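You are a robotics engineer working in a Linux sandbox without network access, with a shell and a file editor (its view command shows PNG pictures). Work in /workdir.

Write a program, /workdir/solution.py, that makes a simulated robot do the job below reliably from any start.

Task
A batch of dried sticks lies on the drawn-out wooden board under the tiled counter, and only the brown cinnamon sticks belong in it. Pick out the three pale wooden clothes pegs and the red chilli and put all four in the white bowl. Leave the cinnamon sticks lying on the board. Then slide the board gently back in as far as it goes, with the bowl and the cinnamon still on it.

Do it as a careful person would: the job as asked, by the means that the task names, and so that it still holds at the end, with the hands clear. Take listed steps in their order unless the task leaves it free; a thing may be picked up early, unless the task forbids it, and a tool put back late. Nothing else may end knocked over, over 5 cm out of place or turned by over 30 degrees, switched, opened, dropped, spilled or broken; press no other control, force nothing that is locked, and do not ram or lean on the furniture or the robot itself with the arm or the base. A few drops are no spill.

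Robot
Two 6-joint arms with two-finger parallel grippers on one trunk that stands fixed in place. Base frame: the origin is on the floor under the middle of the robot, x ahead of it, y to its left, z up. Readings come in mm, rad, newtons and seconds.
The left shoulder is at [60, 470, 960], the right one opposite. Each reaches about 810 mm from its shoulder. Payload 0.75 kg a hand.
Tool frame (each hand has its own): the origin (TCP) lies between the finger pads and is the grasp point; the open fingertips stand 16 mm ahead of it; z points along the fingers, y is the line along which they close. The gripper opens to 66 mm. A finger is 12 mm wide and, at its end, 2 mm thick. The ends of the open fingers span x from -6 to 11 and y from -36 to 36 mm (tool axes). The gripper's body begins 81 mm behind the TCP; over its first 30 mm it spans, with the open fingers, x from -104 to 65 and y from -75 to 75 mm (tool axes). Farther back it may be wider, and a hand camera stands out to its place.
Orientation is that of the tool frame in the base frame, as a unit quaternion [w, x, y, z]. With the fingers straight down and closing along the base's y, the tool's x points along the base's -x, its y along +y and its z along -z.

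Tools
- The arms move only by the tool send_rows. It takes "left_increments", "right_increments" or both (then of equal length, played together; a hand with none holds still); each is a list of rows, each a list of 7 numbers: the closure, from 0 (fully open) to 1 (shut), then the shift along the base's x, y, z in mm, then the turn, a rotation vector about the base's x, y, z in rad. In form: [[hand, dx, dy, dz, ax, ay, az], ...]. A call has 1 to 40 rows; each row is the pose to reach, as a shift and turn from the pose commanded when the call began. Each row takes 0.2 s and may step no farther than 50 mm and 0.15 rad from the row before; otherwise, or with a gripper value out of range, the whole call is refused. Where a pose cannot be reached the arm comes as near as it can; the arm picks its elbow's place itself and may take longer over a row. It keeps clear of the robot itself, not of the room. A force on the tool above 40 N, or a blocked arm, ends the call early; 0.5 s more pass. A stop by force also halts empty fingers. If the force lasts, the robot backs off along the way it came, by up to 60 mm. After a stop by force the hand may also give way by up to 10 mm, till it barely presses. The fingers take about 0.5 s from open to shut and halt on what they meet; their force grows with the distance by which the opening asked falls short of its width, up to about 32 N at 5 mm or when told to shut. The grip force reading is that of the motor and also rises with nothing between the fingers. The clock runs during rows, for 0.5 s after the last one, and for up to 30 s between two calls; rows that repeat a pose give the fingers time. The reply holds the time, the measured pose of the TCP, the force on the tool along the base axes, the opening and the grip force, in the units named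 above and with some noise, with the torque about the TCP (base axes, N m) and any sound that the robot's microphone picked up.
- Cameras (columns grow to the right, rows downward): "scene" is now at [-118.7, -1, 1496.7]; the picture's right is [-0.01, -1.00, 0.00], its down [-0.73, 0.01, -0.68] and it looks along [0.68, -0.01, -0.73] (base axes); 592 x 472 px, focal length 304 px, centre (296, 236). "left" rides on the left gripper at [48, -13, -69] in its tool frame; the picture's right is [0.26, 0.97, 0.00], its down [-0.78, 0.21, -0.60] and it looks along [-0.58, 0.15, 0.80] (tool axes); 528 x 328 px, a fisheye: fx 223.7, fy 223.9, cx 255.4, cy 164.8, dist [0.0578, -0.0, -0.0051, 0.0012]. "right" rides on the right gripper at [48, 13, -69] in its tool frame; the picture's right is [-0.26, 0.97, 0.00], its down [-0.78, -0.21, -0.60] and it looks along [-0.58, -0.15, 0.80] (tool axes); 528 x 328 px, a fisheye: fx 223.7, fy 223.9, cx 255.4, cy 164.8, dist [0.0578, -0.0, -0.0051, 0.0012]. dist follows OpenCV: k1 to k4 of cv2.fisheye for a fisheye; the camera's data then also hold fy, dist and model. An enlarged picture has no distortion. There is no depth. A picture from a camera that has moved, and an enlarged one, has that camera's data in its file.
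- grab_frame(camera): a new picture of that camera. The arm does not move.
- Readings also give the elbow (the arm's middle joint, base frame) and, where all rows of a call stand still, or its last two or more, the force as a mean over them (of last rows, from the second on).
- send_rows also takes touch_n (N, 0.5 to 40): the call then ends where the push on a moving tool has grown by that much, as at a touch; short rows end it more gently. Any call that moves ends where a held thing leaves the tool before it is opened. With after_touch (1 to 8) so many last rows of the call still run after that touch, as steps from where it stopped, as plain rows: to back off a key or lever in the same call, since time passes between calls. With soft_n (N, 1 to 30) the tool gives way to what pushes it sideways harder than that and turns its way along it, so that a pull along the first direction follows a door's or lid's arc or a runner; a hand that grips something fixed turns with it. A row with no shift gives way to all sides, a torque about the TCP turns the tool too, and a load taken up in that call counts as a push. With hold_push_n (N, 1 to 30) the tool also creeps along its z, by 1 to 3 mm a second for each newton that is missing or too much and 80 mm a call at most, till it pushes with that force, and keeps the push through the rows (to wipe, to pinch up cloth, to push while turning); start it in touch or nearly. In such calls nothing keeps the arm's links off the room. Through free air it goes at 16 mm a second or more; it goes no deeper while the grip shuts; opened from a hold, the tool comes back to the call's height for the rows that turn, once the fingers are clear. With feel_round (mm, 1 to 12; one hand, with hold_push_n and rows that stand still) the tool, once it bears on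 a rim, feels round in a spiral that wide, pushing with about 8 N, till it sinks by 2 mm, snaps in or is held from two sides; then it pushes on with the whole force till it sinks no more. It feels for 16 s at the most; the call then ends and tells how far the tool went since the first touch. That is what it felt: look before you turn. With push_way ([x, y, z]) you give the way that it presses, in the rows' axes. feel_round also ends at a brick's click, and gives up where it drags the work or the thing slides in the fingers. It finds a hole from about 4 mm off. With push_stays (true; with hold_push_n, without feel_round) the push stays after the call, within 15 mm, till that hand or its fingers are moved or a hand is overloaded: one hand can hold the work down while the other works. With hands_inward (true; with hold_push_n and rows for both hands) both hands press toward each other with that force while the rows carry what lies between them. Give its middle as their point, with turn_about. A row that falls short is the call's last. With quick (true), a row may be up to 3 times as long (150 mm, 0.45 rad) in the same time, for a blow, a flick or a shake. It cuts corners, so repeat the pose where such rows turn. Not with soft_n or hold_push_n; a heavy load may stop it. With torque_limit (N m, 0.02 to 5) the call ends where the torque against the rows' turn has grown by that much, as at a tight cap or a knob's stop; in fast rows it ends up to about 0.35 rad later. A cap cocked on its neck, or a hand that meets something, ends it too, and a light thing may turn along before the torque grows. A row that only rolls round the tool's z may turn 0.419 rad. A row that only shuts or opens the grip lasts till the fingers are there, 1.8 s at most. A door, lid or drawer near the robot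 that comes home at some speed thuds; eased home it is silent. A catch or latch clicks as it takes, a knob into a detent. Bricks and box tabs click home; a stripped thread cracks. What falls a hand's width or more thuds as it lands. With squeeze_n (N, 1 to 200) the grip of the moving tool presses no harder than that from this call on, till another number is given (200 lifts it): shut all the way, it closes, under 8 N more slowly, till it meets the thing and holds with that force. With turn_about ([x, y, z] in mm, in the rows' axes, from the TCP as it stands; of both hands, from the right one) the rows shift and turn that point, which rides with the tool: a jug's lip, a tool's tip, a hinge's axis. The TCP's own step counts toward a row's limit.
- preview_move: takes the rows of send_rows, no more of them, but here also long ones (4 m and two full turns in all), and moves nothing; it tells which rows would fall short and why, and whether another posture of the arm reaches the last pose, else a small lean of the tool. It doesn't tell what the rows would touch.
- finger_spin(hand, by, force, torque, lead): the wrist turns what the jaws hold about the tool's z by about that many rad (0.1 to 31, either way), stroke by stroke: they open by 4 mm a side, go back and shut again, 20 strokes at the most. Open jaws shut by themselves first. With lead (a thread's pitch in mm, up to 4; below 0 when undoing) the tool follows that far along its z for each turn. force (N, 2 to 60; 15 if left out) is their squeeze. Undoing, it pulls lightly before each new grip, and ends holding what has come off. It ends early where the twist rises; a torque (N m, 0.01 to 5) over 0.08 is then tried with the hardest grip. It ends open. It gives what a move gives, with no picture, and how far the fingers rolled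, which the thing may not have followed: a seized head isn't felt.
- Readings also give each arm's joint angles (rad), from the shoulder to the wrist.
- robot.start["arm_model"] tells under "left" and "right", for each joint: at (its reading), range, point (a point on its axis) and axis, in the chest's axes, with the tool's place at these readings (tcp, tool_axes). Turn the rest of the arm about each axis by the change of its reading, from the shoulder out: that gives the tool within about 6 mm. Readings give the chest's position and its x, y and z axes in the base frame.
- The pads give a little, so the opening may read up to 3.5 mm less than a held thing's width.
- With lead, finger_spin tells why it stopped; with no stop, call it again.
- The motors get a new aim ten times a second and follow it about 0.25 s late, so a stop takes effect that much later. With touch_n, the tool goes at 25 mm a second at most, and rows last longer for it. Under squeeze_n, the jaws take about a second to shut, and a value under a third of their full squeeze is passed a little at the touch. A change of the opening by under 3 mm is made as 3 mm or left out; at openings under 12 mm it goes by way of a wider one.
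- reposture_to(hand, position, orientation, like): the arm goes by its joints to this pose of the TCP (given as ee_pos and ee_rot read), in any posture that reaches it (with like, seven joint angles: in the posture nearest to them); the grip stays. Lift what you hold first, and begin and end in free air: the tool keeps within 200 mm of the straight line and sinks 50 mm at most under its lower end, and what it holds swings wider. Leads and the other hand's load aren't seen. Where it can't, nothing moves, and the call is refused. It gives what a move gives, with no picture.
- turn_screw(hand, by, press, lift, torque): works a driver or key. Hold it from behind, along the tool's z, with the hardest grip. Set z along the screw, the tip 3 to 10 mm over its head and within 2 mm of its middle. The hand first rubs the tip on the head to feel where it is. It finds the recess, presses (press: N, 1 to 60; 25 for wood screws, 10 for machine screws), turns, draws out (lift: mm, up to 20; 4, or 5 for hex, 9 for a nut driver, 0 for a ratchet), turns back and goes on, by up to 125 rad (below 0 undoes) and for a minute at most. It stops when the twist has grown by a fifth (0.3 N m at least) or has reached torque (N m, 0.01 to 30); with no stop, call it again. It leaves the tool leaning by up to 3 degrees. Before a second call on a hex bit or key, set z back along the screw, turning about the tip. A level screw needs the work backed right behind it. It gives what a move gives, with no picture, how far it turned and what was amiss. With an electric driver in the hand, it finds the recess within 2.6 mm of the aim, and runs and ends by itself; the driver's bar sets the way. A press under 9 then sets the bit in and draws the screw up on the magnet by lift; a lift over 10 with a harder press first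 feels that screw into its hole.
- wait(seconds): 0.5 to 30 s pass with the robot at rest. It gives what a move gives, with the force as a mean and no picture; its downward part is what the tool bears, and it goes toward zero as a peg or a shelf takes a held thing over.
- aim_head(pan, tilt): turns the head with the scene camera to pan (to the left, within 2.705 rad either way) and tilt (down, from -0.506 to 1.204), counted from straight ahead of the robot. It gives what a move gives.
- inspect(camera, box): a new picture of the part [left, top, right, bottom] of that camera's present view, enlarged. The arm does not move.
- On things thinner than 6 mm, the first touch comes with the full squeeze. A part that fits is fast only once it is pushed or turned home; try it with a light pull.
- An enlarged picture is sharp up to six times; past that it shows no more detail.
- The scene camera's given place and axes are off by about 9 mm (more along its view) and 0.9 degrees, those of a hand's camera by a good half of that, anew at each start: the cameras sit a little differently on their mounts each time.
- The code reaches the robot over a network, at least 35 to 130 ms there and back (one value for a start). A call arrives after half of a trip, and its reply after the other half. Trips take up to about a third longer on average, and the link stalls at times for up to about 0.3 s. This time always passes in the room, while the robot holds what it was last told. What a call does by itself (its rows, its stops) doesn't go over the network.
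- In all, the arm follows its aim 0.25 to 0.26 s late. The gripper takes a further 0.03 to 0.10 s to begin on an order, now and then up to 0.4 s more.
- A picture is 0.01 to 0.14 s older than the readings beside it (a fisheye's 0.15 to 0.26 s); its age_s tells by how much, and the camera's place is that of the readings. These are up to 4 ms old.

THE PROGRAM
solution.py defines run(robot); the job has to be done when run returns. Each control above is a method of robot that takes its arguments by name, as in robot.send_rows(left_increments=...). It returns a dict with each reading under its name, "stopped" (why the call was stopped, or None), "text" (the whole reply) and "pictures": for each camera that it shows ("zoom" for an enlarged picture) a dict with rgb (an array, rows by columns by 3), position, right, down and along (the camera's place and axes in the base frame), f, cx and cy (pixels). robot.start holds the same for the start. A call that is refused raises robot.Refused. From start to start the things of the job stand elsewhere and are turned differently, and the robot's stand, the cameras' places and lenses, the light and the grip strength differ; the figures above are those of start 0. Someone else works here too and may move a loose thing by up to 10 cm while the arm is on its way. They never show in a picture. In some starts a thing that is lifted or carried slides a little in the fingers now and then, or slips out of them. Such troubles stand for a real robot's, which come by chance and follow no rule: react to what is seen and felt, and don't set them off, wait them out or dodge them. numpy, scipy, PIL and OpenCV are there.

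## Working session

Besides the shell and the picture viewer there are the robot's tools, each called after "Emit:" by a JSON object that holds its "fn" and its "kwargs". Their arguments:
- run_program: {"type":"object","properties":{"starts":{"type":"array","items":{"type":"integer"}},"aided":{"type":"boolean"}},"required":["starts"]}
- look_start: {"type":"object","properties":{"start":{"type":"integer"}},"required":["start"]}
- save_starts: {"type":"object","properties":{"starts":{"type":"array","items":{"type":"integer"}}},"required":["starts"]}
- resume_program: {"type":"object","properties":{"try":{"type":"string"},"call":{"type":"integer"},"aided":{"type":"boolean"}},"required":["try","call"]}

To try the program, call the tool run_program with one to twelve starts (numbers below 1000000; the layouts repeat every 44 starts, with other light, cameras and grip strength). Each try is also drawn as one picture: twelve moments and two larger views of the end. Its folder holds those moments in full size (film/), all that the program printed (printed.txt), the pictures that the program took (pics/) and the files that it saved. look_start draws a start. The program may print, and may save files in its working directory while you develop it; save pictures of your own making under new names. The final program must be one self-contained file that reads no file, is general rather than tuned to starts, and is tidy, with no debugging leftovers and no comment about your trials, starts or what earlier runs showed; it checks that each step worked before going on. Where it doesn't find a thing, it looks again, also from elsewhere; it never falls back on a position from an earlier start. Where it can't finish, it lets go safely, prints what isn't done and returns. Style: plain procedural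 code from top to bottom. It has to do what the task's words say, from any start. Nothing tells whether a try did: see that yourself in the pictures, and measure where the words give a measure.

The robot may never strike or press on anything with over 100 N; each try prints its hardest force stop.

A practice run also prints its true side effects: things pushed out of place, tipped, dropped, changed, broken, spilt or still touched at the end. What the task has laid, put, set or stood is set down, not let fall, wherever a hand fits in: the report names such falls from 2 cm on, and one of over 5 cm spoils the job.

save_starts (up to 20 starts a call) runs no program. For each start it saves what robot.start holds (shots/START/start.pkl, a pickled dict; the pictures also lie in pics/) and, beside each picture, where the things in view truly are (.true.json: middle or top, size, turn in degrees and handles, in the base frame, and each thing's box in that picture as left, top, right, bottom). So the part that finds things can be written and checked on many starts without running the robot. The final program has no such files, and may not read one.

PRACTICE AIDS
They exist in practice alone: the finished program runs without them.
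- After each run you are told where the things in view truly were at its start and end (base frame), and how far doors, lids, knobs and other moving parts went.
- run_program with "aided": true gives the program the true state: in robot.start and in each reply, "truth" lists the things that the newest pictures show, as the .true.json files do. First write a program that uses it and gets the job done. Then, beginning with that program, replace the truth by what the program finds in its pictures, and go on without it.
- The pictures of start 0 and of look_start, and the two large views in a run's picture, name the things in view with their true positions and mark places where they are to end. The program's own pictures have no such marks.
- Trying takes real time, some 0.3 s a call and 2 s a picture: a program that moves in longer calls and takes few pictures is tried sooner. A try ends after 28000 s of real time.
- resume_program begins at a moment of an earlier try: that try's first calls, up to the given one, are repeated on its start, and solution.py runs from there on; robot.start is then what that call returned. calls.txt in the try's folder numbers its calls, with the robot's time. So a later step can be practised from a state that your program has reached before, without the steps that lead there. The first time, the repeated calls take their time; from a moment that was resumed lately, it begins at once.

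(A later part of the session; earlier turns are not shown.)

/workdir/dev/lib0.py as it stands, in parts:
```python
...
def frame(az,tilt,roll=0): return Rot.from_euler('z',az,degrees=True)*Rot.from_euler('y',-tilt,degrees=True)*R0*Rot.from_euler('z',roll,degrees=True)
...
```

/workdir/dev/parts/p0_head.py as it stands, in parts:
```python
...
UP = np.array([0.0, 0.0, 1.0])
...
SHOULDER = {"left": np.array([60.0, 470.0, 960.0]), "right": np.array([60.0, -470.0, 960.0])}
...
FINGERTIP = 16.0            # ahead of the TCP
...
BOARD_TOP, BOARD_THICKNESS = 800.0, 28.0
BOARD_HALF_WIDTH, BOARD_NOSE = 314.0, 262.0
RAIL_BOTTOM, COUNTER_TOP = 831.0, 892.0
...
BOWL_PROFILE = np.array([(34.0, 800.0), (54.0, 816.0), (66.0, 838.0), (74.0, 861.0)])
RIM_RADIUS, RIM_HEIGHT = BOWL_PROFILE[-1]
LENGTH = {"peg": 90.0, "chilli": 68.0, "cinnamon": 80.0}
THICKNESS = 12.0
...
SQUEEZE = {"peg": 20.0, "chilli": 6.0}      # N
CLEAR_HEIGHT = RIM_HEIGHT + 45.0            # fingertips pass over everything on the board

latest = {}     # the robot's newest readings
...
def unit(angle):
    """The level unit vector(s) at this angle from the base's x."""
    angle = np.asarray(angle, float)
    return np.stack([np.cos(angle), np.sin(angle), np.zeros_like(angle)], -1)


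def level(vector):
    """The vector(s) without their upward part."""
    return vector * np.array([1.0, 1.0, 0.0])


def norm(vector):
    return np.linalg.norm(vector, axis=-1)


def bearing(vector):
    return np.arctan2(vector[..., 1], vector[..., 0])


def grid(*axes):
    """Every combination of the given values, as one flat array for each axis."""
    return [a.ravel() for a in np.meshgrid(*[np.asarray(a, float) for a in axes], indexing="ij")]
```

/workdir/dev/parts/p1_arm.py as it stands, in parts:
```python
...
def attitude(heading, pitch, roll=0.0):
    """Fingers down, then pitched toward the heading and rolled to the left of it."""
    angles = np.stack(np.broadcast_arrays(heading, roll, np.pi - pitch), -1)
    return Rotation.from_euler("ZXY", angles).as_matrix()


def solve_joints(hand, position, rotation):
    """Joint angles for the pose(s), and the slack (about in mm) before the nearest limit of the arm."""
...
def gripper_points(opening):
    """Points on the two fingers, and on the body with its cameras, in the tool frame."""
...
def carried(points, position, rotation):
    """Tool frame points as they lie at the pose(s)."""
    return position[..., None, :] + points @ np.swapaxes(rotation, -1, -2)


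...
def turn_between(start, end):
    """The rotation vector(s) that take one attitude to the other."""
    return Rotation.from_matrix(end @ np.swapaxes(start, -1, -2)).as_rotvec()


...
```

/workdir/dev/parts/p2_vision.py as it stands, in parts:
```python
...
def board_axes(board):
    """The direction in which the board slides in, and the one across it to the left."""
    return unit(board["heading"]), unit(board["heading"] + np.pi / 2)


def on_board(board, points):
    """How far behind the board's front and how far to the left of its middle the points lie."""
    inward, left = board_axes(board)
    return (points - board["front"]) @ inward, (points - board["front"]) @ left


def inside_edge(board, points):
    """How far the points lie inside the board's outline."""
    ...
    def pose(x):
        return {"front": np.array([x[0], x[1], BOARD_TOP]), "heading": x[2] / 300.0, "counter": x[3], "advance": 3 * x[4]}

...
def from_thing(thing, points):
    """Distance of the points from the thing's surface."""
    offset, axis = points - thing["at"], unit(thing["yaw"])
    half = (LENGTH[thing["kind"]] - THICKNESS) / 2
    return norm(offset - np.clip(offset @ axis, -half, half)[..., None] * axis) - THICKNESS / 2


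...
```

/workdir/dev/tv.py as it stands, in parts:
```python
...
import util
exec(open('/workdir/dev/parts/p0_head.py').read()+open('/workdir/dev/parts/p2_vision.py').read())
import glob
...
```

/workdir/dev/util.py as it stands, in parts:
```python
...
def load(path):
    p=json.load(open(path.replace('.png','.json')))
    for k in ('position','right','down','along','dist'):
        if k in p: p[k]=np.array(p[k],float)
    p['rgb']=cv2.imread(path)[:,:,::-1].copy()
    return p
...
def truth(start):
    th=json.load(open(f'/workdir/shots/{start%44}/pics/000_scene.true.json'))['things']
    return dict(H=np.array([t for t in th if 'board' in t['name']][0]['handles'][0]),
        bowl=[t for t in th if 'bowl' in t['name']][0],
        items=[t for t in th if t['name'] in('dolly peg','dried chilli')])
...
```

View /workdir/dev/m0.png

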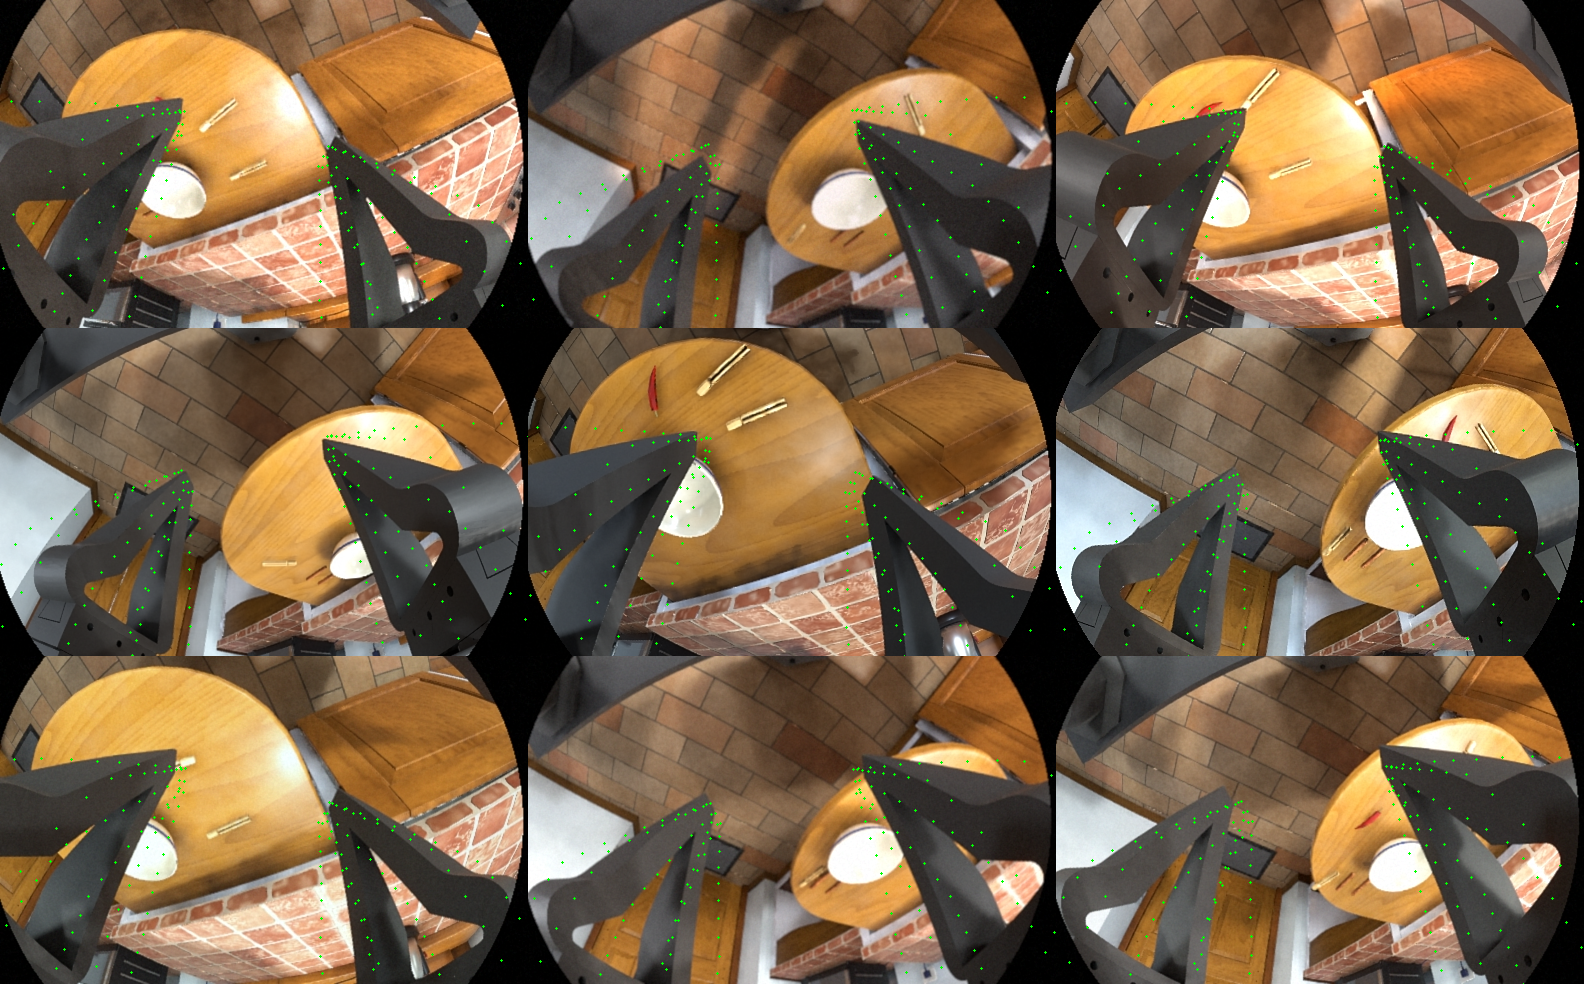

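```bash
cd /workdir/dev && cat > parts/p3_plan.py <<'E'
# ---------------------------------------------------------------- planning

def shortfall(value, wanted, scale):
    return (np.maximum(wanted - value, 0.0) / scale) ** 2


def from_bowl(world, points, hollow=False):
    """Distance of the points from the bowl, taken as solid or, for a hand that reaches in, as a wall."""
    radius, height = norm(level(points - world["bowl"])), points[..., 2]
    wall = radius - np.interp(height, BOWL_PROFILE[:, 1], BOWL_PROFILE[:, 0])
    if hollow:
        wall = np.abs(wall + 2.0) - 2.0
    return np.where(height > RIM_HEIGHT, np.hypot(np.maximum(wall, 0.0), height - RIM_HEIGHT), 0.9 * wall)


def from_counter(world, points):
    return np.hypot(np.maximum(world["counter"] - on_board(world, points)[0], 0.0),
                    np.maximum(points[..., 2] - COUNTER_TOP, 0.0))


def hover(position, rotation, height):
    """The place this high over a pose: straight above it at first, then back along the fingers."""
    beyond = max(height - NEAR_HEIGHT, 0.0)
    return position + min(height, NEAR_HEIGHT) * UP + beyond * rotation[..., 2] / rotation[..., 2:, 2]


def reach_cost(hand, position, rotation, heights):
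    """What it costs to come near the arm's limits at the pose(s) and over them."""
    slack = np.min([solve_joints(hand, hover(position, rotation, height), rotation)[1] for height in heights], 0)
    return np.where(slack > 2.0, shortfall(slack, 22.0, 10.0), np.inf)


def room_cost(world, position, rotation, opening, things, heights):
    """What it costs to bring the gripper near the bowl, the furniture and these things."""
    fingers, body = gripper_points(opening)
    points = np.vstack([fingers, body])
    room = np.full(len(position), np.inf)
    for height in heights:
        placed = carried(points, hover(position, rotation, height), rotation)
        room = np.min([room, from_bowl(world, placed).min(1), from_counter(world, placed).min(1),
                       placed[:, len(fingers):, 2].min(1) - BOARD_TOP], 0)
    cost = np.where(room > 2.0, shortfall(room, 25.0, 9.0), np.inf)
    low = carried(np.vstack([fingers[:48], gripper_points(THICKNESS)[0][:48], body]), position, rotation)
    for thing in things:
        gap = from_thing(thing, low).min(1)
        cost += np.where(gap > -1.0, shortfall(gap, 12.0, 5.0), np.inf)
    return cost


def cheapest(cost, extra):
    """The index and cost of the best candidate. The dearer `extra` cost is only worked out as far as needed."""
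    order = np.argsort(cost)
    best, least = order[0], np.inf
    for first in range(0, len(order), 400):
        batch = order[first:first + 400]
        batch = batch[cost[batch] < least]
        if len(batch) == 0:
            break
        total = cost[batch] + extra(batch)
        if total.min() < least:
            best, least = batch[total.argmin()], total.min()
    return best, least


def tip_down(point, rotation, opening):
    """The TCP's place(s) at which the fingertips just touch the board on either side of the point."""
    lowest = 5.0 * np.abs(rotation[..., 2, 0]) + opening / 2 * np.abs(rotation[..., 2, 1])
    return level(point) + (BOARD_TOP + lowest)[..., None] * UP - FINGERTIP * rotation[..., 2]


def plan_grasp(hand, world, thing, keep=None):
    """The best way for this hand to take the thing; with `keep`, one near that attitude."""
    end, skew, pitch, roll, offset = grid((0, 180), (0, -12, 12, -24, 24, -35, 35, -45, 45), (-15, 0, 10, 20, 28, 34, 40, 45),
                                          (0, -8, 8, -15, 15), np.array([0, -0.13, 0.13, -0.26, 0.26]) * LENGTH[thing["kind"]])
    rotation = attitude(thing["yaw"] + np.radians(end + skew), np.radians(pitch), np.radians(roll))
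    point = thing["at"] + offset[:, None] * unit(thing["yaw"] + np.radians(end))
    others = [other for other in world["things"] if other is not thing and norm(other["at"] - thing["at"]) < 220.0]
    cost = (skew / 25) ** 2 + (roll / 10) ** 2 + (5.5 * offset / LENGTH[thing["kind"]]) ** 2 + ((pitch - 22) / 35) ** 2
    if keep is not None:
        cost += (norm(turn_between(keep, rotation)) / 0.35) ** 2
    width = THICKNESS / np.cos(np.radians(skew)) + 14.0 * np.abs(np.tan(np.radians(skew)))
    plans = []
    for opening in (46.0, 34.0, 25.0):
        position = tip_down(point, rotation, opening)
        play = (opening - width) / 2
        base = np.where(play > 4.0, cost + shortfall(play, 14.0, 6.0), np.inf) + (opening * np.sin(np.radians(roll)) / 9) ** 2
        best, total = cheapest(base + reach_cost(hand, position, rotation, (0.0, NEAR_HEIGHT, FAR_HEIGHT)),
                               lambda i: room_cost(world, position[i], rotation[i], opening, others, (0.0, NEAR_HEIGHT, 60.0)))
        plans.append({"hand": hand, "position": position[best], "rotation": rotation[best], "opening": opening,
                      "offset": offset[best], "cost": total})
    return min(plans, key=lambda plan: plan["cost"])


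def hold_of(kind, rotation, offset):
    """How a thing that was taken off the board in this attitude lies in the tool frame."""
    axis = np.cross(rotation[:, 1], UP)
    axis /= norm(axis)
    middle = FINGERTIP * rotation[:, 2] + (THICKNESS / 2 - 5.0 * abs(rotation[2, 0])) * UP - offset * axis
    return {"kind": kind, "middle": middle @ rotation, "axis": axis @ rotation}


def plan_release(hand, world, hold):
    """The best pose in which to lay the held thing in the bowl, on what is there already."""
    pile = BOWL_PROFILE[0, 1] + PILE[min(len(world["in_bowl"]), len(PILE) - 1)]
    outward = bearing(world["bowl"] - SHOULDER[hand])
    turn, pitch, roll, short, height = grid((0, -20, 20, -40, 40), np.arange(5, 46, 5), (0, -12, 12), (-8, 0, 8, 16), np.arange(6, 43, 4))
    rotation = attitude(outward + np.radians(turn), np.radians(pitch), np.radians(roll))
    middle = level(world["bowl"]) - short[:, None] * unit(outward) + (pile + height)[:, None] * UP
    position = middle - rotation @ hold["middle"]
    reach = (LENGTH[hold["kind"]] - THICKNESS) / 2
    ends = carried(hold["middle"] + np.outer([-reach, reach], hold["axis"]), position, rotation)
    fits = np.minimum((-from_bowl(world, ends) - 4.0).min(1), ends[..., 2].min(1) - pile + 1.0) - THICKNESS / 2
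    cost = (height / 14) ** 2 + (short / 12) ** 2 + (turn / 60) ** 2 + (roll / 20) ** 2 + shortfall(fits, 4.0, 4.0)
    cost = np.where(fits > 0.0, cost, np.inf) + reach_cost(hand, position, rotation, (0.0, NEAR_HEIGHT, FAR_HEIGHT))
    points = np.vstack(gripper_points(RELEASE_OPENING))

    def room(i):
        placed = carried(points, position[i], rotation[i])
        gap = np.minimum(from_bowl(world, placed, hollow=True), from_counter(world, placed)).min(1)
        return np.where(gap > 3.0, shortfall(gap, 16.0, 6.0), np.inf)

    best, total = cheapest(cost, room)
    return {"position": position[best], "rotation": rotation[best], "cost": total}


def plan_relay(hand, world, hold, facing):
    """Where on the board to lay the held thing, level as it was taken, so that the other hand can take it."""
    other = "left" if hand == "right" else "right"
    inward, left = board_axes(world)
    depth, side, turn = grid(np.arange(50, 260, 25), np.arange(-200, 201, 25), np.arange(-180, 180, 15))
    spot = world["front"] + depth[:, None] * inward + side[:, None] * left + THICKNESS / 2 * UP
    rotation = Rotation.from_euler("z", turn, degrees=True).as_matrix() @ facing
    position, axis = spot - rotation @ hold["middle"], rotation @ hold["axis"]
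    ends = spot[:, None] + np.outer([-0.5, 0.0, 0.5], np.ones(3)) * LENGTH[hold["kind"]] * axis[:, None]
    gap = np.min([inside_edge(world, ends) - 10.0, from_bowl(world, ends) - 35.0,
                  *[from_thing(thing, ends) for thing in world["things"]]], 0).min(1)
    cost = np.where(gap > 15.0, shortfall(gap, 45.0, 15.0), np.inf) + reach_cost(hand, position, rotation, (0.0, NEAR_HEIGHT, FAR_HEIGHT))
    takes = [attitude(bearing(way * axis), np.radians(pitch)) for way in (1, -1) for pitch in (15, 33)]
    costs = np.array([reach_cost(other, tip_down(spot, take, 46.0), take, (0.0, NEAR_HEIGHT, FAR_HEIGHT)) for take in takes])
    take = np.array(takes)[costs.argmin(0), np.arange(len(spot))]

    def room(i):
        return (room_cost(world, position[i], rotation[i], RELEASE_OPENING, world["things"], (0.0, 60.0))
                + room_cost(world, tip_down(spot[i], take[i], 46.0), take[i], 46.0, world["things"], (0.0, 60.0)))

    best, total = cheapest(cost + costs.min(0) + (norm(level(position - pose(hand)[0])) / 300) ** 2, room)
    return {"position": position[best], "rotation": rotation[best], "cost": total}


def plan_rim_grasp(hand, world, goal):
    """How this hand can pinch the bowl's rim and draw the bowl to the goal without turning it."""
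    around, way, pitch, roll = grid(np.arange(0, 360, 10), (-1, 1), np.arange(0, 36, 7), (14, 22, 30))
    rotation = attitude(np.radians(around + 90 * way), np.radians(pitch), np.radians(way * roll))
    position = level(world["bowl"]) + (RIM_RADIUS - 3.0) * unit(np.radians(around)) + (RIM_HEIGHT - 3.0) * UP
    shift = level(goal - world["bowl"])
    cost = ((roll - 22) / 8) ** 2 + (pitch / 30) ** 2 + np.abs(np.sin(np.radians(around) - bearing(shift)))
    for end in (position, position + shift):
        cost = cost + reach_cost(hand, end, rotation, (0.0, NEAR_HEIGHT, 70.0))
    fingers, body = gripper_points(RIM_OPENING)

    def room(i):
        gap = np.minimum(from_counter(world, carried(np.vstack([fingers, body]), position[i], rotation[i])).min(1),
                         from_bowl(world, carried(body, position[i], rotation[i])).min(1))
        return np.where(gap > 5.0, shortfall(gap, 25.0, 10.0), np.inf)

    best, total = cheapest(cost, room)
    return {"hand": hand, "position": position[best], "rotation": rotation[best], "cost": total}


def plan_push(hand, world, distance):
    """Where and how this hand's shut fingers can push on the board's edge over the whole distance."""
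    inward, left = board_axes(world)
    side, turn, pitch = grid(np.arange(-215, 216, 10), np.arange(-75, 76, 15), (15, 25, 35))
    depth = BOARD_NOSE * (1 - np.sqrt(1 - (side / BOARD_HALF_WIDTH) ** 2))
    rotation = attitude(world["heading"] + np.radians(turn), np.radians(pitch))
    position = (world["front"] + np.outer(depth - 5.0, inward) + np.outer(side, left)
                - 0.55 * BOARD_THICKNESS * UP - FINGERTIP * rotation[..., 2])
    cost = (side / 130) ** 2 + (turn / 50) ** 2 + ((pitch - 25) / 15) ** 2
    cost = cost + reach_cost(hand, position - PUSH_RUN_UP * inward, rotation, (0.0, NEAR_HEIGHT, 130.0))
    for share in (0.5, 1.0):
        cost = cost + reach_cost(hand, position + (share * distance + 15.0) * inward, rotation, (0.0,))
    points = np.vstack(gripper_points(0.0))

    def room(i):
        placed = carried(points, position[i], rotation[i])
        gap = np.min([from_bowl(world, placed) - 15.0, from_counter(world, placed + distance * inward),
                      *[from_thing(thing, placed) + 15.0 for thing in world["things"]]], 0).min(1)
        return np.where(gap > 10.0, shortfall(gap, 35.0, 10.0), np.inf)

    best, total = cheapest(cost, room)
    return {"hand": hand, "position": position[best], "rotation": rotation[best], "cost": total}


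E
python3 - <<'E'
s=open('/workdir/dev/parts/p0_head.py').read()
s=s.replace('''CLEAR_HEIGHT = RIM_HEIGHT + 45.0            # fingertips pass over everything on the board
''','''PILE = (8.0, 20.0, 30.0, 34.0)              # over the bowl's foot, with none to three things in it

# The hand's ways.
CLEAR_HEIGHT = RIM_HEIGHT + 45.0            # fingertips pass over everything on the board
FAR_HEIGHT, NEAR_HEIGHT = 105.0, 30.0       # over a pose, where the hand's camera looks
RELEASE_OPENING, RIM_OPENING = 24.0, 34.0
PUSH_RUN_UP = 45.0
''')
open('/workdir/dev/parts/p0_head.py','w').write(s)
E
cat > tp.py <<'E'
import sys,time,pickle,json,glob; sys.path.insert(0,'/workdir/dev')
import util
exec(''.join(open(f'/workdir/dev/parts/{n}.py').read() for n in('p0_head','p1_arm','p2_vision','p3_plan')))
KIND={'dolly peg':'peg','dried chilli':'chilli','cinnamon stick':'cinnamon'}
def true_world(s):
    T=util.truth(s); things={}
    for f in glob.glob(f'/workdir/shots/{s}/pics/*.true.json'):
        for t in json.load(open(f))['things']:
            if t['name'] in KIND: things[tuple(t['centre'])]=dict(kind=KIND[t['name']],at=np.array(t['centre']),yaw=np.radians(t['yaw']))
    return dict(front=np.array([*T['H'][:2],800.]),heading=np.pi/4,counter=462.,bowl=np.array([*T['bowl']['centre'][:2],861.]),things=list(things.values()),in_bowl=[])
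def ang(R):
    a=Rotation.from_matrix(R).as_euler('ZXY',degrees=True); return round(a[0]),round((180-a[2]+180)%360-180),round(a[1])
if __name__=='__main__':
  for s in map(int,sys.argv[1:] or range(44)):
    w=true_world(s); t0=time.time(); o=[]
    w['in_bowl']=['chilli']
    rel={h:plan_release(h,w,hold_of('peg',attitude(0.,.45),0.)) for h in SHOULDER}
    o.append('rel '+' '.join(f"{h[0]}{r['cost']:.1f}" for h,r in rel.items()))
    for t in w['things']:
        if t['kind']=='cinnamon': continue
        g={h:plan_grasp(h,w,t) for h in SHOULDER}; b=min(g.values(),key=lambda p:p['cost'])
        a=ang(b['rotation'])
        o.append(f"{t['kind'][0]} {g['left']['cost']:.1f}/{g['right']['cost']:.1f} (s{(a[0]-np.degrees(t['yaw'])+90)%180-90:.0f} p{a[1]} r{a[2]} o{b['offset']:.0f} w{b['opening']:.0f})")
    goal=w['front']+58*board_axes(w)[0]
    o.append('rim '+' '.join(f"{plan_rim_grasp(h,w,goal)['cost']:.1f}" for h in SHOULDER))
    w['bowl']=goal; w['things']=[t for t in w['things'] if t['kind']=='cinnamon']
    p=plan_push('left',w,320); o.append(f"push {p['cost']:.1f} v{on_board(w,p['position'])[1]:.0f} {ang(p['rotation'])[:2]}")
    print(s,len(w['things']),' | '.join(o),f'{time.time()-t0:.1f}s')
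E
python3 tp.py
```

```text
0 0 rel l2.4 rinf | c 0.1/0.9 (s0 p10 r0 o0 w46) | p 0.0/inf (s0 p20 r0 o0 w46) | p 0.0/inf (s0 p20 r0 o0 w46) | p inf/1.4 (s12 p45 r0 o-12 w46) | rim 0.6 inf | push 1.6 v138 (15, 25) 0.5s
1 0 rel linf r3.8 | c 1.0/0.0 (s0 p28 r0 o0 w46) | p 0.0/inf (s0 p20 r0 o0 w46) | p 2.7/15.7 (s-24 p34 r-8 o0 w46) | p inf/8.8 (s35 p40 r15 o12 w46) | rim 2.1 0.1 | push 1.6 v138 (15, 25) 0.5s
2 0 rel l1.9 rinf | c 0.0/2.4 (s0 p20 r0 o0 w46) | p 0.0/5.6 (s0 p20 r0 o0 w46) | p 0.0/inf (s0 p20 r0 o0 w46) | p inf/0.2 (s0 p34 r0 o0 w46) | rim 0.8 inf | push 1.6 v138 (15, 25) 0.5s
3 0 rel l4.9 r1.8 | c 0.2/0.1 (s0 p28 r0 o0 w46) | p 0.0/0.5 (s0 p20 r0 o0 w46) | p 0.0/inf (s0 p20 r0 o0 w46) | p inf/3.4 (s24 p45 r8 o12 w46) | rim 1.0 0.1 | push 1.7 v148 (15, 25) 0.6s
4 0 rel l4.9 rinf | c 0.3/0.0 (s0 p20 r0 o0 w46) | p 0.0/inf (s0 p20 r0 o0 w46) | p 0.0/inf (s0 p20 r0 o0 w46) | p inf/0.5 (s-12 p40 r0 o0 w46) | rim 1.0 2.9 | push 1.7 v148 (15, 25) 0.6s
5 0 rel linf r6.9 | c 1.5/2.4 (s24 p45 r0 o0 w46) | p 0.0/inf (s0 p20 r0 o0 w46) | p 0.0/6.1 (s0 p20 r0 o0 w46) | p inf/3.2 (s24 p40 r8 o12 w46) | rim 1.6 0.4 | push 1.7 v148 (15, 25) 0.6s
6 0 rel l5.7 r7.4 | c 0.0/1.0 (s0 p20 r0 o0 w46) | p 0.0/2.4 (s0 p20 r0 o0 w46) | p 0.0/2.3 (s0 p20 r0 o0 w46) | p inf/2.1 (s24 p28 r8 o0 w46) | rim 0.7 0.4 | push 1.6 v138 (15, 25) 0.7s
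7 0 rel l5.2 rinf | c 0.0/1.1 (s0 p20 r0 o0 w46) | p 0.0/2.0 (s0 p20 r0 o0 w46) | p 0.0/inf (s0 p20 r0 o0 w46) | p 0.7/0.7 (s12 p40 r0 o0 w46) | rim 1.0 2.3 | push 1.7 v148 (15, 25) 0.7s
8 0 rel l4.8 r1.0 | c 0.0/0.3 (s0 p20 r0 o0 w46) | p 0.2/10.3 (s12 p20 r0 o0 w46) | p 0.0/inf (s0 p20 r0 o0 w46) | p inf/0.0 (s0 p28 r0 o0 w46) | rim 0.9 0.1 | push 1.7 v148 (15, 25) 0.6s
9 0 rel l6.9 rinf | c 0.0/1.4 (s0 p20 r0 o0 w46) | p 0.0/inf (s0 p20 r0 o0 w46) | p 1.3/inf (s0 p10 r8 o0 w46) | p inf/7.5 (s-35 p45 r-8 o-23 w46) | rim 1.1 inf | push 1.7 v148 (15, 25) 0.5s
10 2 rel l5.3 rinf | c 0.0/0.3 (s0 p20 r0 o0 w46) | p 0.0/1.2 (s0 p20 r0 o0 w46) | p 0.0/inf (s0 p20 r0 o0 w46) | p inf/0.0 (s0 p28 r0 o0 w46) | rim 0.7 1.7 | push 1.6 v138 (15, 25) 0.6s
11 0 rel l3.4 r1.3 | c 0.0/0.9 (s0 p20 r0 o0 w46) | p 0.2/2.4 (s0 p34 r0 o0 w46) | p 1.2/inf (s-12 p28 r0 o-12 w46) | p inf/0.0 (s0 p28 r0 o0 w46) | rim 0.8 0.0 | push 1.7 v148 (15, 25) 0.6s
12 0 rel l6.9 rinf | c 0.5/0.3 (s0 p40 r0 o0 w46) | p 0.0/inf (s0 p20 r0 o0 w46) | p 1.3/inf (s0 p10 r8 o0 w46) | p inf/5.2 (s-35 p45 r-8 o-12 w46) | rim 1.1 inf | push 1.7 v148 (15, 25) 0.5s
13 1 rel l3.2 r1.0 | c 0.0/0.3 (s0 p20 r0 o0 w46) | p 0.0/2.7 (s0 p20 r0 o0 w46) | p 0.0/inf (s0 p20 r0 o0 w46) | p inf/0.0 (s0 p20 r0 o0 w46) | rim 0.8 0.1 | push 1.7 v148 (15, 25) 0.7s
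14 2 rel l1.0 r10.6 | c 0.0/0.0 (s0 p20 r0 o0 w46) | p 0.0/3.2 (s0 p20 r0 o0 w46) | p 0.0/9.2 (s0 p20 r0 o0 w46) | p inf/0.8 (s-12 p45 r0 o0 w46) | rim 0.2 1.1 | push 1.6 v138 (15, 25) 0.6s
15 0 rel l1.2 r5.2 | c 0.0/inf (s0 p20 r0 o0 w46) | p 0.0/0.6 (s0 p20 r0 o0 w46) | p 0.0/inf (s0 p20 r0 o0 w46) | p inf/0.0 (s0 p28 r0 o0 w46) | rim 0.7 0.1 | push 1.6 v138 (15, 25) 0.6s
16 0 rel l4.2 r3.2 | c 0.0/inf (s0 p20 r0 o0 w46) | p 0.0/0.5 (s0 p20 r0 o0 w46) | p 0.0/inf (s0 p20 r0 o0 w46) | p inf/1.5 (s-24 p45 r0 o0 w46) | rim 0.9 0.0 | push 1.6 v138 (15, 25) 0.6s
17 0 rel l3.2 r6.8 | c 0.0/0.0 (s0 p20 r0 o0 w46) | p 0.0/2.4 (s0 p20 r0 o0 w46) | p 0.0/inf (s0 p20 r0 o0 w46) | p inf/0.0 (s0 p28 r0 o0 w46) | rim 0.8 0.3 | push 1.7 v148 (15, 25) 0.6s
18 0 rel l4.8 r9.7 | c 0.0/inf (s0 p28 r0 o0 w46) | p 0.0/0.0 (s0 p20 r0 o0 w46) | p 0.3/11.7 (s0 p20 r0 o0 w34) | p 9.0/0.5 (s-12 p40 r0 o0 w46) | rim 1.0 1.1 | push 1.7 v148 (15, 25) 0.6s
19 0 rel l1.3 rinf | c 0.0/1.9 (s0 p20 r0 o0 w46) | p 0.0/0.9 (s0 p20 r0 o0 w46) | p 0.0/inf (s0 p20 r0 o0 w46) | p inf/0.5 (s-12 p40 r0 o0 w46) | rim 0.8 5.9 | push 1.6 v138 (15, 25) 0.6s
20 2 rel l4.5 r1.0 | c 0.0/0.5 (s0 p20 r0 o0 w46) | p 0.0/0.3 (s0 p20 r0 o0 w46) | p 2.8/inf (s35 p45 r0 o0 w46) | p inf/1.4 (s0 p10 r8 o0 w46) | rim 0.8 0.0 | push 1.7 v148 (15, 25) 0.6s
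21 0 rel l7.3 rinf | c 0.0/6.1 (s0 p20 r0 o0 w46) | p 0.0/inf (s0 p20 r0 o0 w46) | p 0.0/inf (s0 p20 r0 o0 w46) | p inf/3.4 (s-35 p45 r0 o0 w46) | rim 1.1 inf | push 1.6 v138 (15, 25) 0.5s
22 0 rel l5.3 rinf | c 0.6/1.2 (s0 p40 r0 o0 w34) | p 0.0/4.7 (s0 p20 r0 o0 w46) | p 0.0/inf (s0 p20 r0 o0 w46) | p inf/0.0 (s0 p28 r0 o0 w46) | rim 1.0 inf | push 1.7 v148 (15, 25) 0.5s
23 0 rel l4.3 r1.9 | c 0.0/2.9 (s0 p20 r0 o0 w46) | p 0.0/8.5 (s0 p20 r0 o0 w46) | p 1.2/inf (s-12 p40 r0 o-12 w46) | p inf/6.3 (s35 p34 r8 o23 w46) | rim 0.9 0.0 | push 1.6 v138 (15, 25) 0.5s
24 0 rel l4.7 r1.0 | c 0.0/3.9 (s0 p20 r0 o0 w46) | p 1.4/inf (s-12 p28 r-8 o0 w46) | p 0.0/inf (s0 p20 r0 o0 w46) | p inf/0.6 (s-12 p40 r0 o0 w46) | rim 0.8 0.1 | push 1.7 v148 (15, 25) 0.6s
25 0 rel l4.3 r2.5 | c 0.0/0.1 (s0 p20 r0 o0 w46) | p 0.0/inf (s0 p20 r0 o0 w46) | p 0.1/12.6 (s0 p20 r0 o0 w46) | p inf/4.1 (s35 p28 r8 o12 w46) | rim 0.9 0.0 | push 1.6 v138 (15, 25) 0.6s
26 0 rel linf r3.2 | c 0.0/4.0 (s0 p20 r0 o0 w46) | p 0.0/0.8 (s0 p20 r0 o0 w46) | p 0.0/inf (s0 p20 r0 o0 w46) | p inf/9.9 (s35 p40 r15 o23 w46) | rim 2.0 0.1 | push 1.6 v138 (15, 25) 0.5s
27 0 rel l3.8 r4.7 | c 0.0/0.8 (s0 p20 r0 o0 w46) | p 0.0/6.3 (s0 p20 r0 o0 w46) | p 0.3/inf (s0 p10 r0 o0 w46) | p inf/0.1 (s0 p34 r0 o0 w46) | rim 0.9 0.0 | push 1.7 v148 (15, 25) 0.6s
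28 0 rel l1.9 rinf | c 0.0/6.7 (s0 p20 r0 o0 w46) | p 0.0/2.3 (s0 p20 r0 o0 w46) | p 0.0/inf (s0 p20 r0 o0 w46) | p inf/0.1 (s0 p34 r0 o0 w46) | rim 0.7 1.3 | push 1.6 v138 (15, 25) 0.5s
29 1 rel l8.0 r5.5 | c 0.0/1.8 (s0 p20 r0 o0 w46) | p 0.3/2.6 (s0 p20 r0 o0 w34) | p 0.0/2.1 (s0 p20 r0 o0 w46) | p inf/1.0 (s24 p28 r0 o0 w46) | rim 1.2 0.1 | push 1.7 v148 (15, 25) 0.6s
30 0 rel l4.0 r7.7 | c 0.0/0.1 (s0 p20 r0 o0 w46) | p 0.0/inf (s0 p20 r0 o0 w46) | p 0.6/inf (s0 p20 r0 o0 w34) | p inf/3.9 (s35 p40 r8 o0 w46) | rim 0.9 0.7 | push 1.6 v138 (15, 25) 0.5s
31 0 rel l5.0 rinf | c 0.0/3.9 (s0 p20 r0 o0 w46) | p 0.0/inf (s0 p20 r0 o0 w46) | p 0.1/inf (s0 p10 r0 o0 w46) | p inf/5.1 (s35 p45 r8 o12 w46) | rim 1.0 3.0 | push 1.6 v138 (15, 25) 0.5s
32 0 rel l5.1 rinf | c 0.1/0.0 (s0 p20 r0 o0 w46) | p 0.0/2.2 (s0 p20 r0 o0 w46) | p 0.0/inf (s0 p20 r0 o0 w46) | p inf/0.0 (s0 p20 r0 o0 w46) | rim 1.0 1.1 | push 1.7 v148 (15, 25) 0.6s
33 2 rel l1.0 r5.3 | c 0.0/7.8 (s0 p20 r0 o0 w46) | p 0.0/16.2 (s0 p20 r0 o0 w46) | p 0.2/inf (s12 p20 r0 o0 w46) | p inf/4.3 (s35 p40 r8 o12 w46) | rim 0.2 0.4 | push 1.6 v138 (15, 25) 0.5s
34 0 rel l1.1 r6.2 | c 0.3/1.5 (s12 p28 r0 o0 w46) | p 0.6/13.2 (s0 p20 r0 o-12 w46) | p 0.0/inf (s-0 p20 r0 o0 w46) | p inf/0.4 (s12 p34 r0 o0 w46) | rim 0.5 0.3 | push 1.6 v138 (15, 25) 0.6s
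35 0 rel l5.3 rinf | c 0.0/0.0 (s0 p20 r0 o0 w46) | p 0.0/6.7 (s0 p20 r0 o0 w46) | p 0.0/inf (s0 p20 r0 o0 w46) | p inf/0.0 (s0 p28 r0 o0 w46) | rim 1.0 inf | push 1.7 v148 (15, 25) 0.6s
36 0 rel l6.1 rinf | c 0.0/0.0 (s0 p20 r0 o0 w46) | p 0.0/inf (s0 p20 r0 o0 w46) | p 0.0/inf (s0 p20 r0 o0 w46) | p inf/0.8 (s-12 p45 r0 o0 w46) | rim 1.0 inf | push 1.6 v138 (15, 25) 0.5s
37 0 rel l3.2 r4.6 | c 0.0/5.9 (s0 p20 r0 o0 w46) | p 0.0/inf (s0 p20 r0 o0 w46) | p 0.0/inf (s0 p20 r0 o0 w46) | p inf/0.3 (s12 p34 r0 o0 w46) | rim 0.8 0.1 | push 1.7 v148 (15, 25) 0.5s
38 2 rel l4.8 rinf | c 0.0/0.2 (s0 p20 r0 o0 w46) | p 0.0/1.0 (s0 p20 r0 o0 w46) | p 0.0/3.6 (s0 p20 r0 o0 w46) | p inf/0.2 (s12 p20 r0 o0 w46) | rim 1.0 1.1 | push 1.7 v148 (15, 25) 0.6s
39 0 rel l7.3 rinf | c 0.0/inf (s0 p20 r0 o0 w46) | p 0.0/inf (s0 p20 r0 o0 w46) | p 1.7/inf (s12 p10 r8 o0 w46) | p inf/2.4 (s-24 p45 r0 o-12 w46) | rim 1.2 inf | push 1.7 v148 (15, 25) 0.5s
40 0 rel l6.3 rinf | c 0.0/3.3 (s0 p20 r0 o0 w46) | p 0.3/inf (s0 p28 r0 o0 w34) | p 0.0/inf (s0 p20 r0 o0 w46) | p inf/2.3 (s24 p45 r0 o-12 w46) | rim 1.0 inf | push 1.6 v138 (15, 25) 0.5s
41 1 rel l3.6 r1.0 | c 1.2/inf (s-12 p40 r0 o-9 w46) | p 0.0/0.0 (s0 p20 r0 o0 w46) | p 0.0/10.0 (s0 p20 r0 o0 w46) | p inf/0.1 (s0 p34 r0 o0 w46) | rim 0.8 0.0 | push 1.7 v148 (15, 25) 0.6s
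42 1 rel l1.9 r10.9 | c 0.2/0.9 (s0 p10 r0 o0 w46) | p 0.0/3.7 (s0 p20 r0 o0 w46) | p 0.0/inf (s0 p20 r0 o0 w46) | p inf/0.0 (s0 p20 r0 o0 w46) | rim 0.7 1.1 | push 1.7 v148 (15, 25) 0.6s
43 2 rel l1.0 r1.0 | c 0.4/4.4 (s12 p34 r0 o0 w46) | p 0.4/8.8 (s0 p20 r0 o0 w34) | p 0.0/inf (s0 p20 r0 o0 w46) | p inf/0.0 (s0 p20 r0 o0 w46) | rim 0.1 0.1 | push 1.7 v148 (15, 25) 0.6s
```

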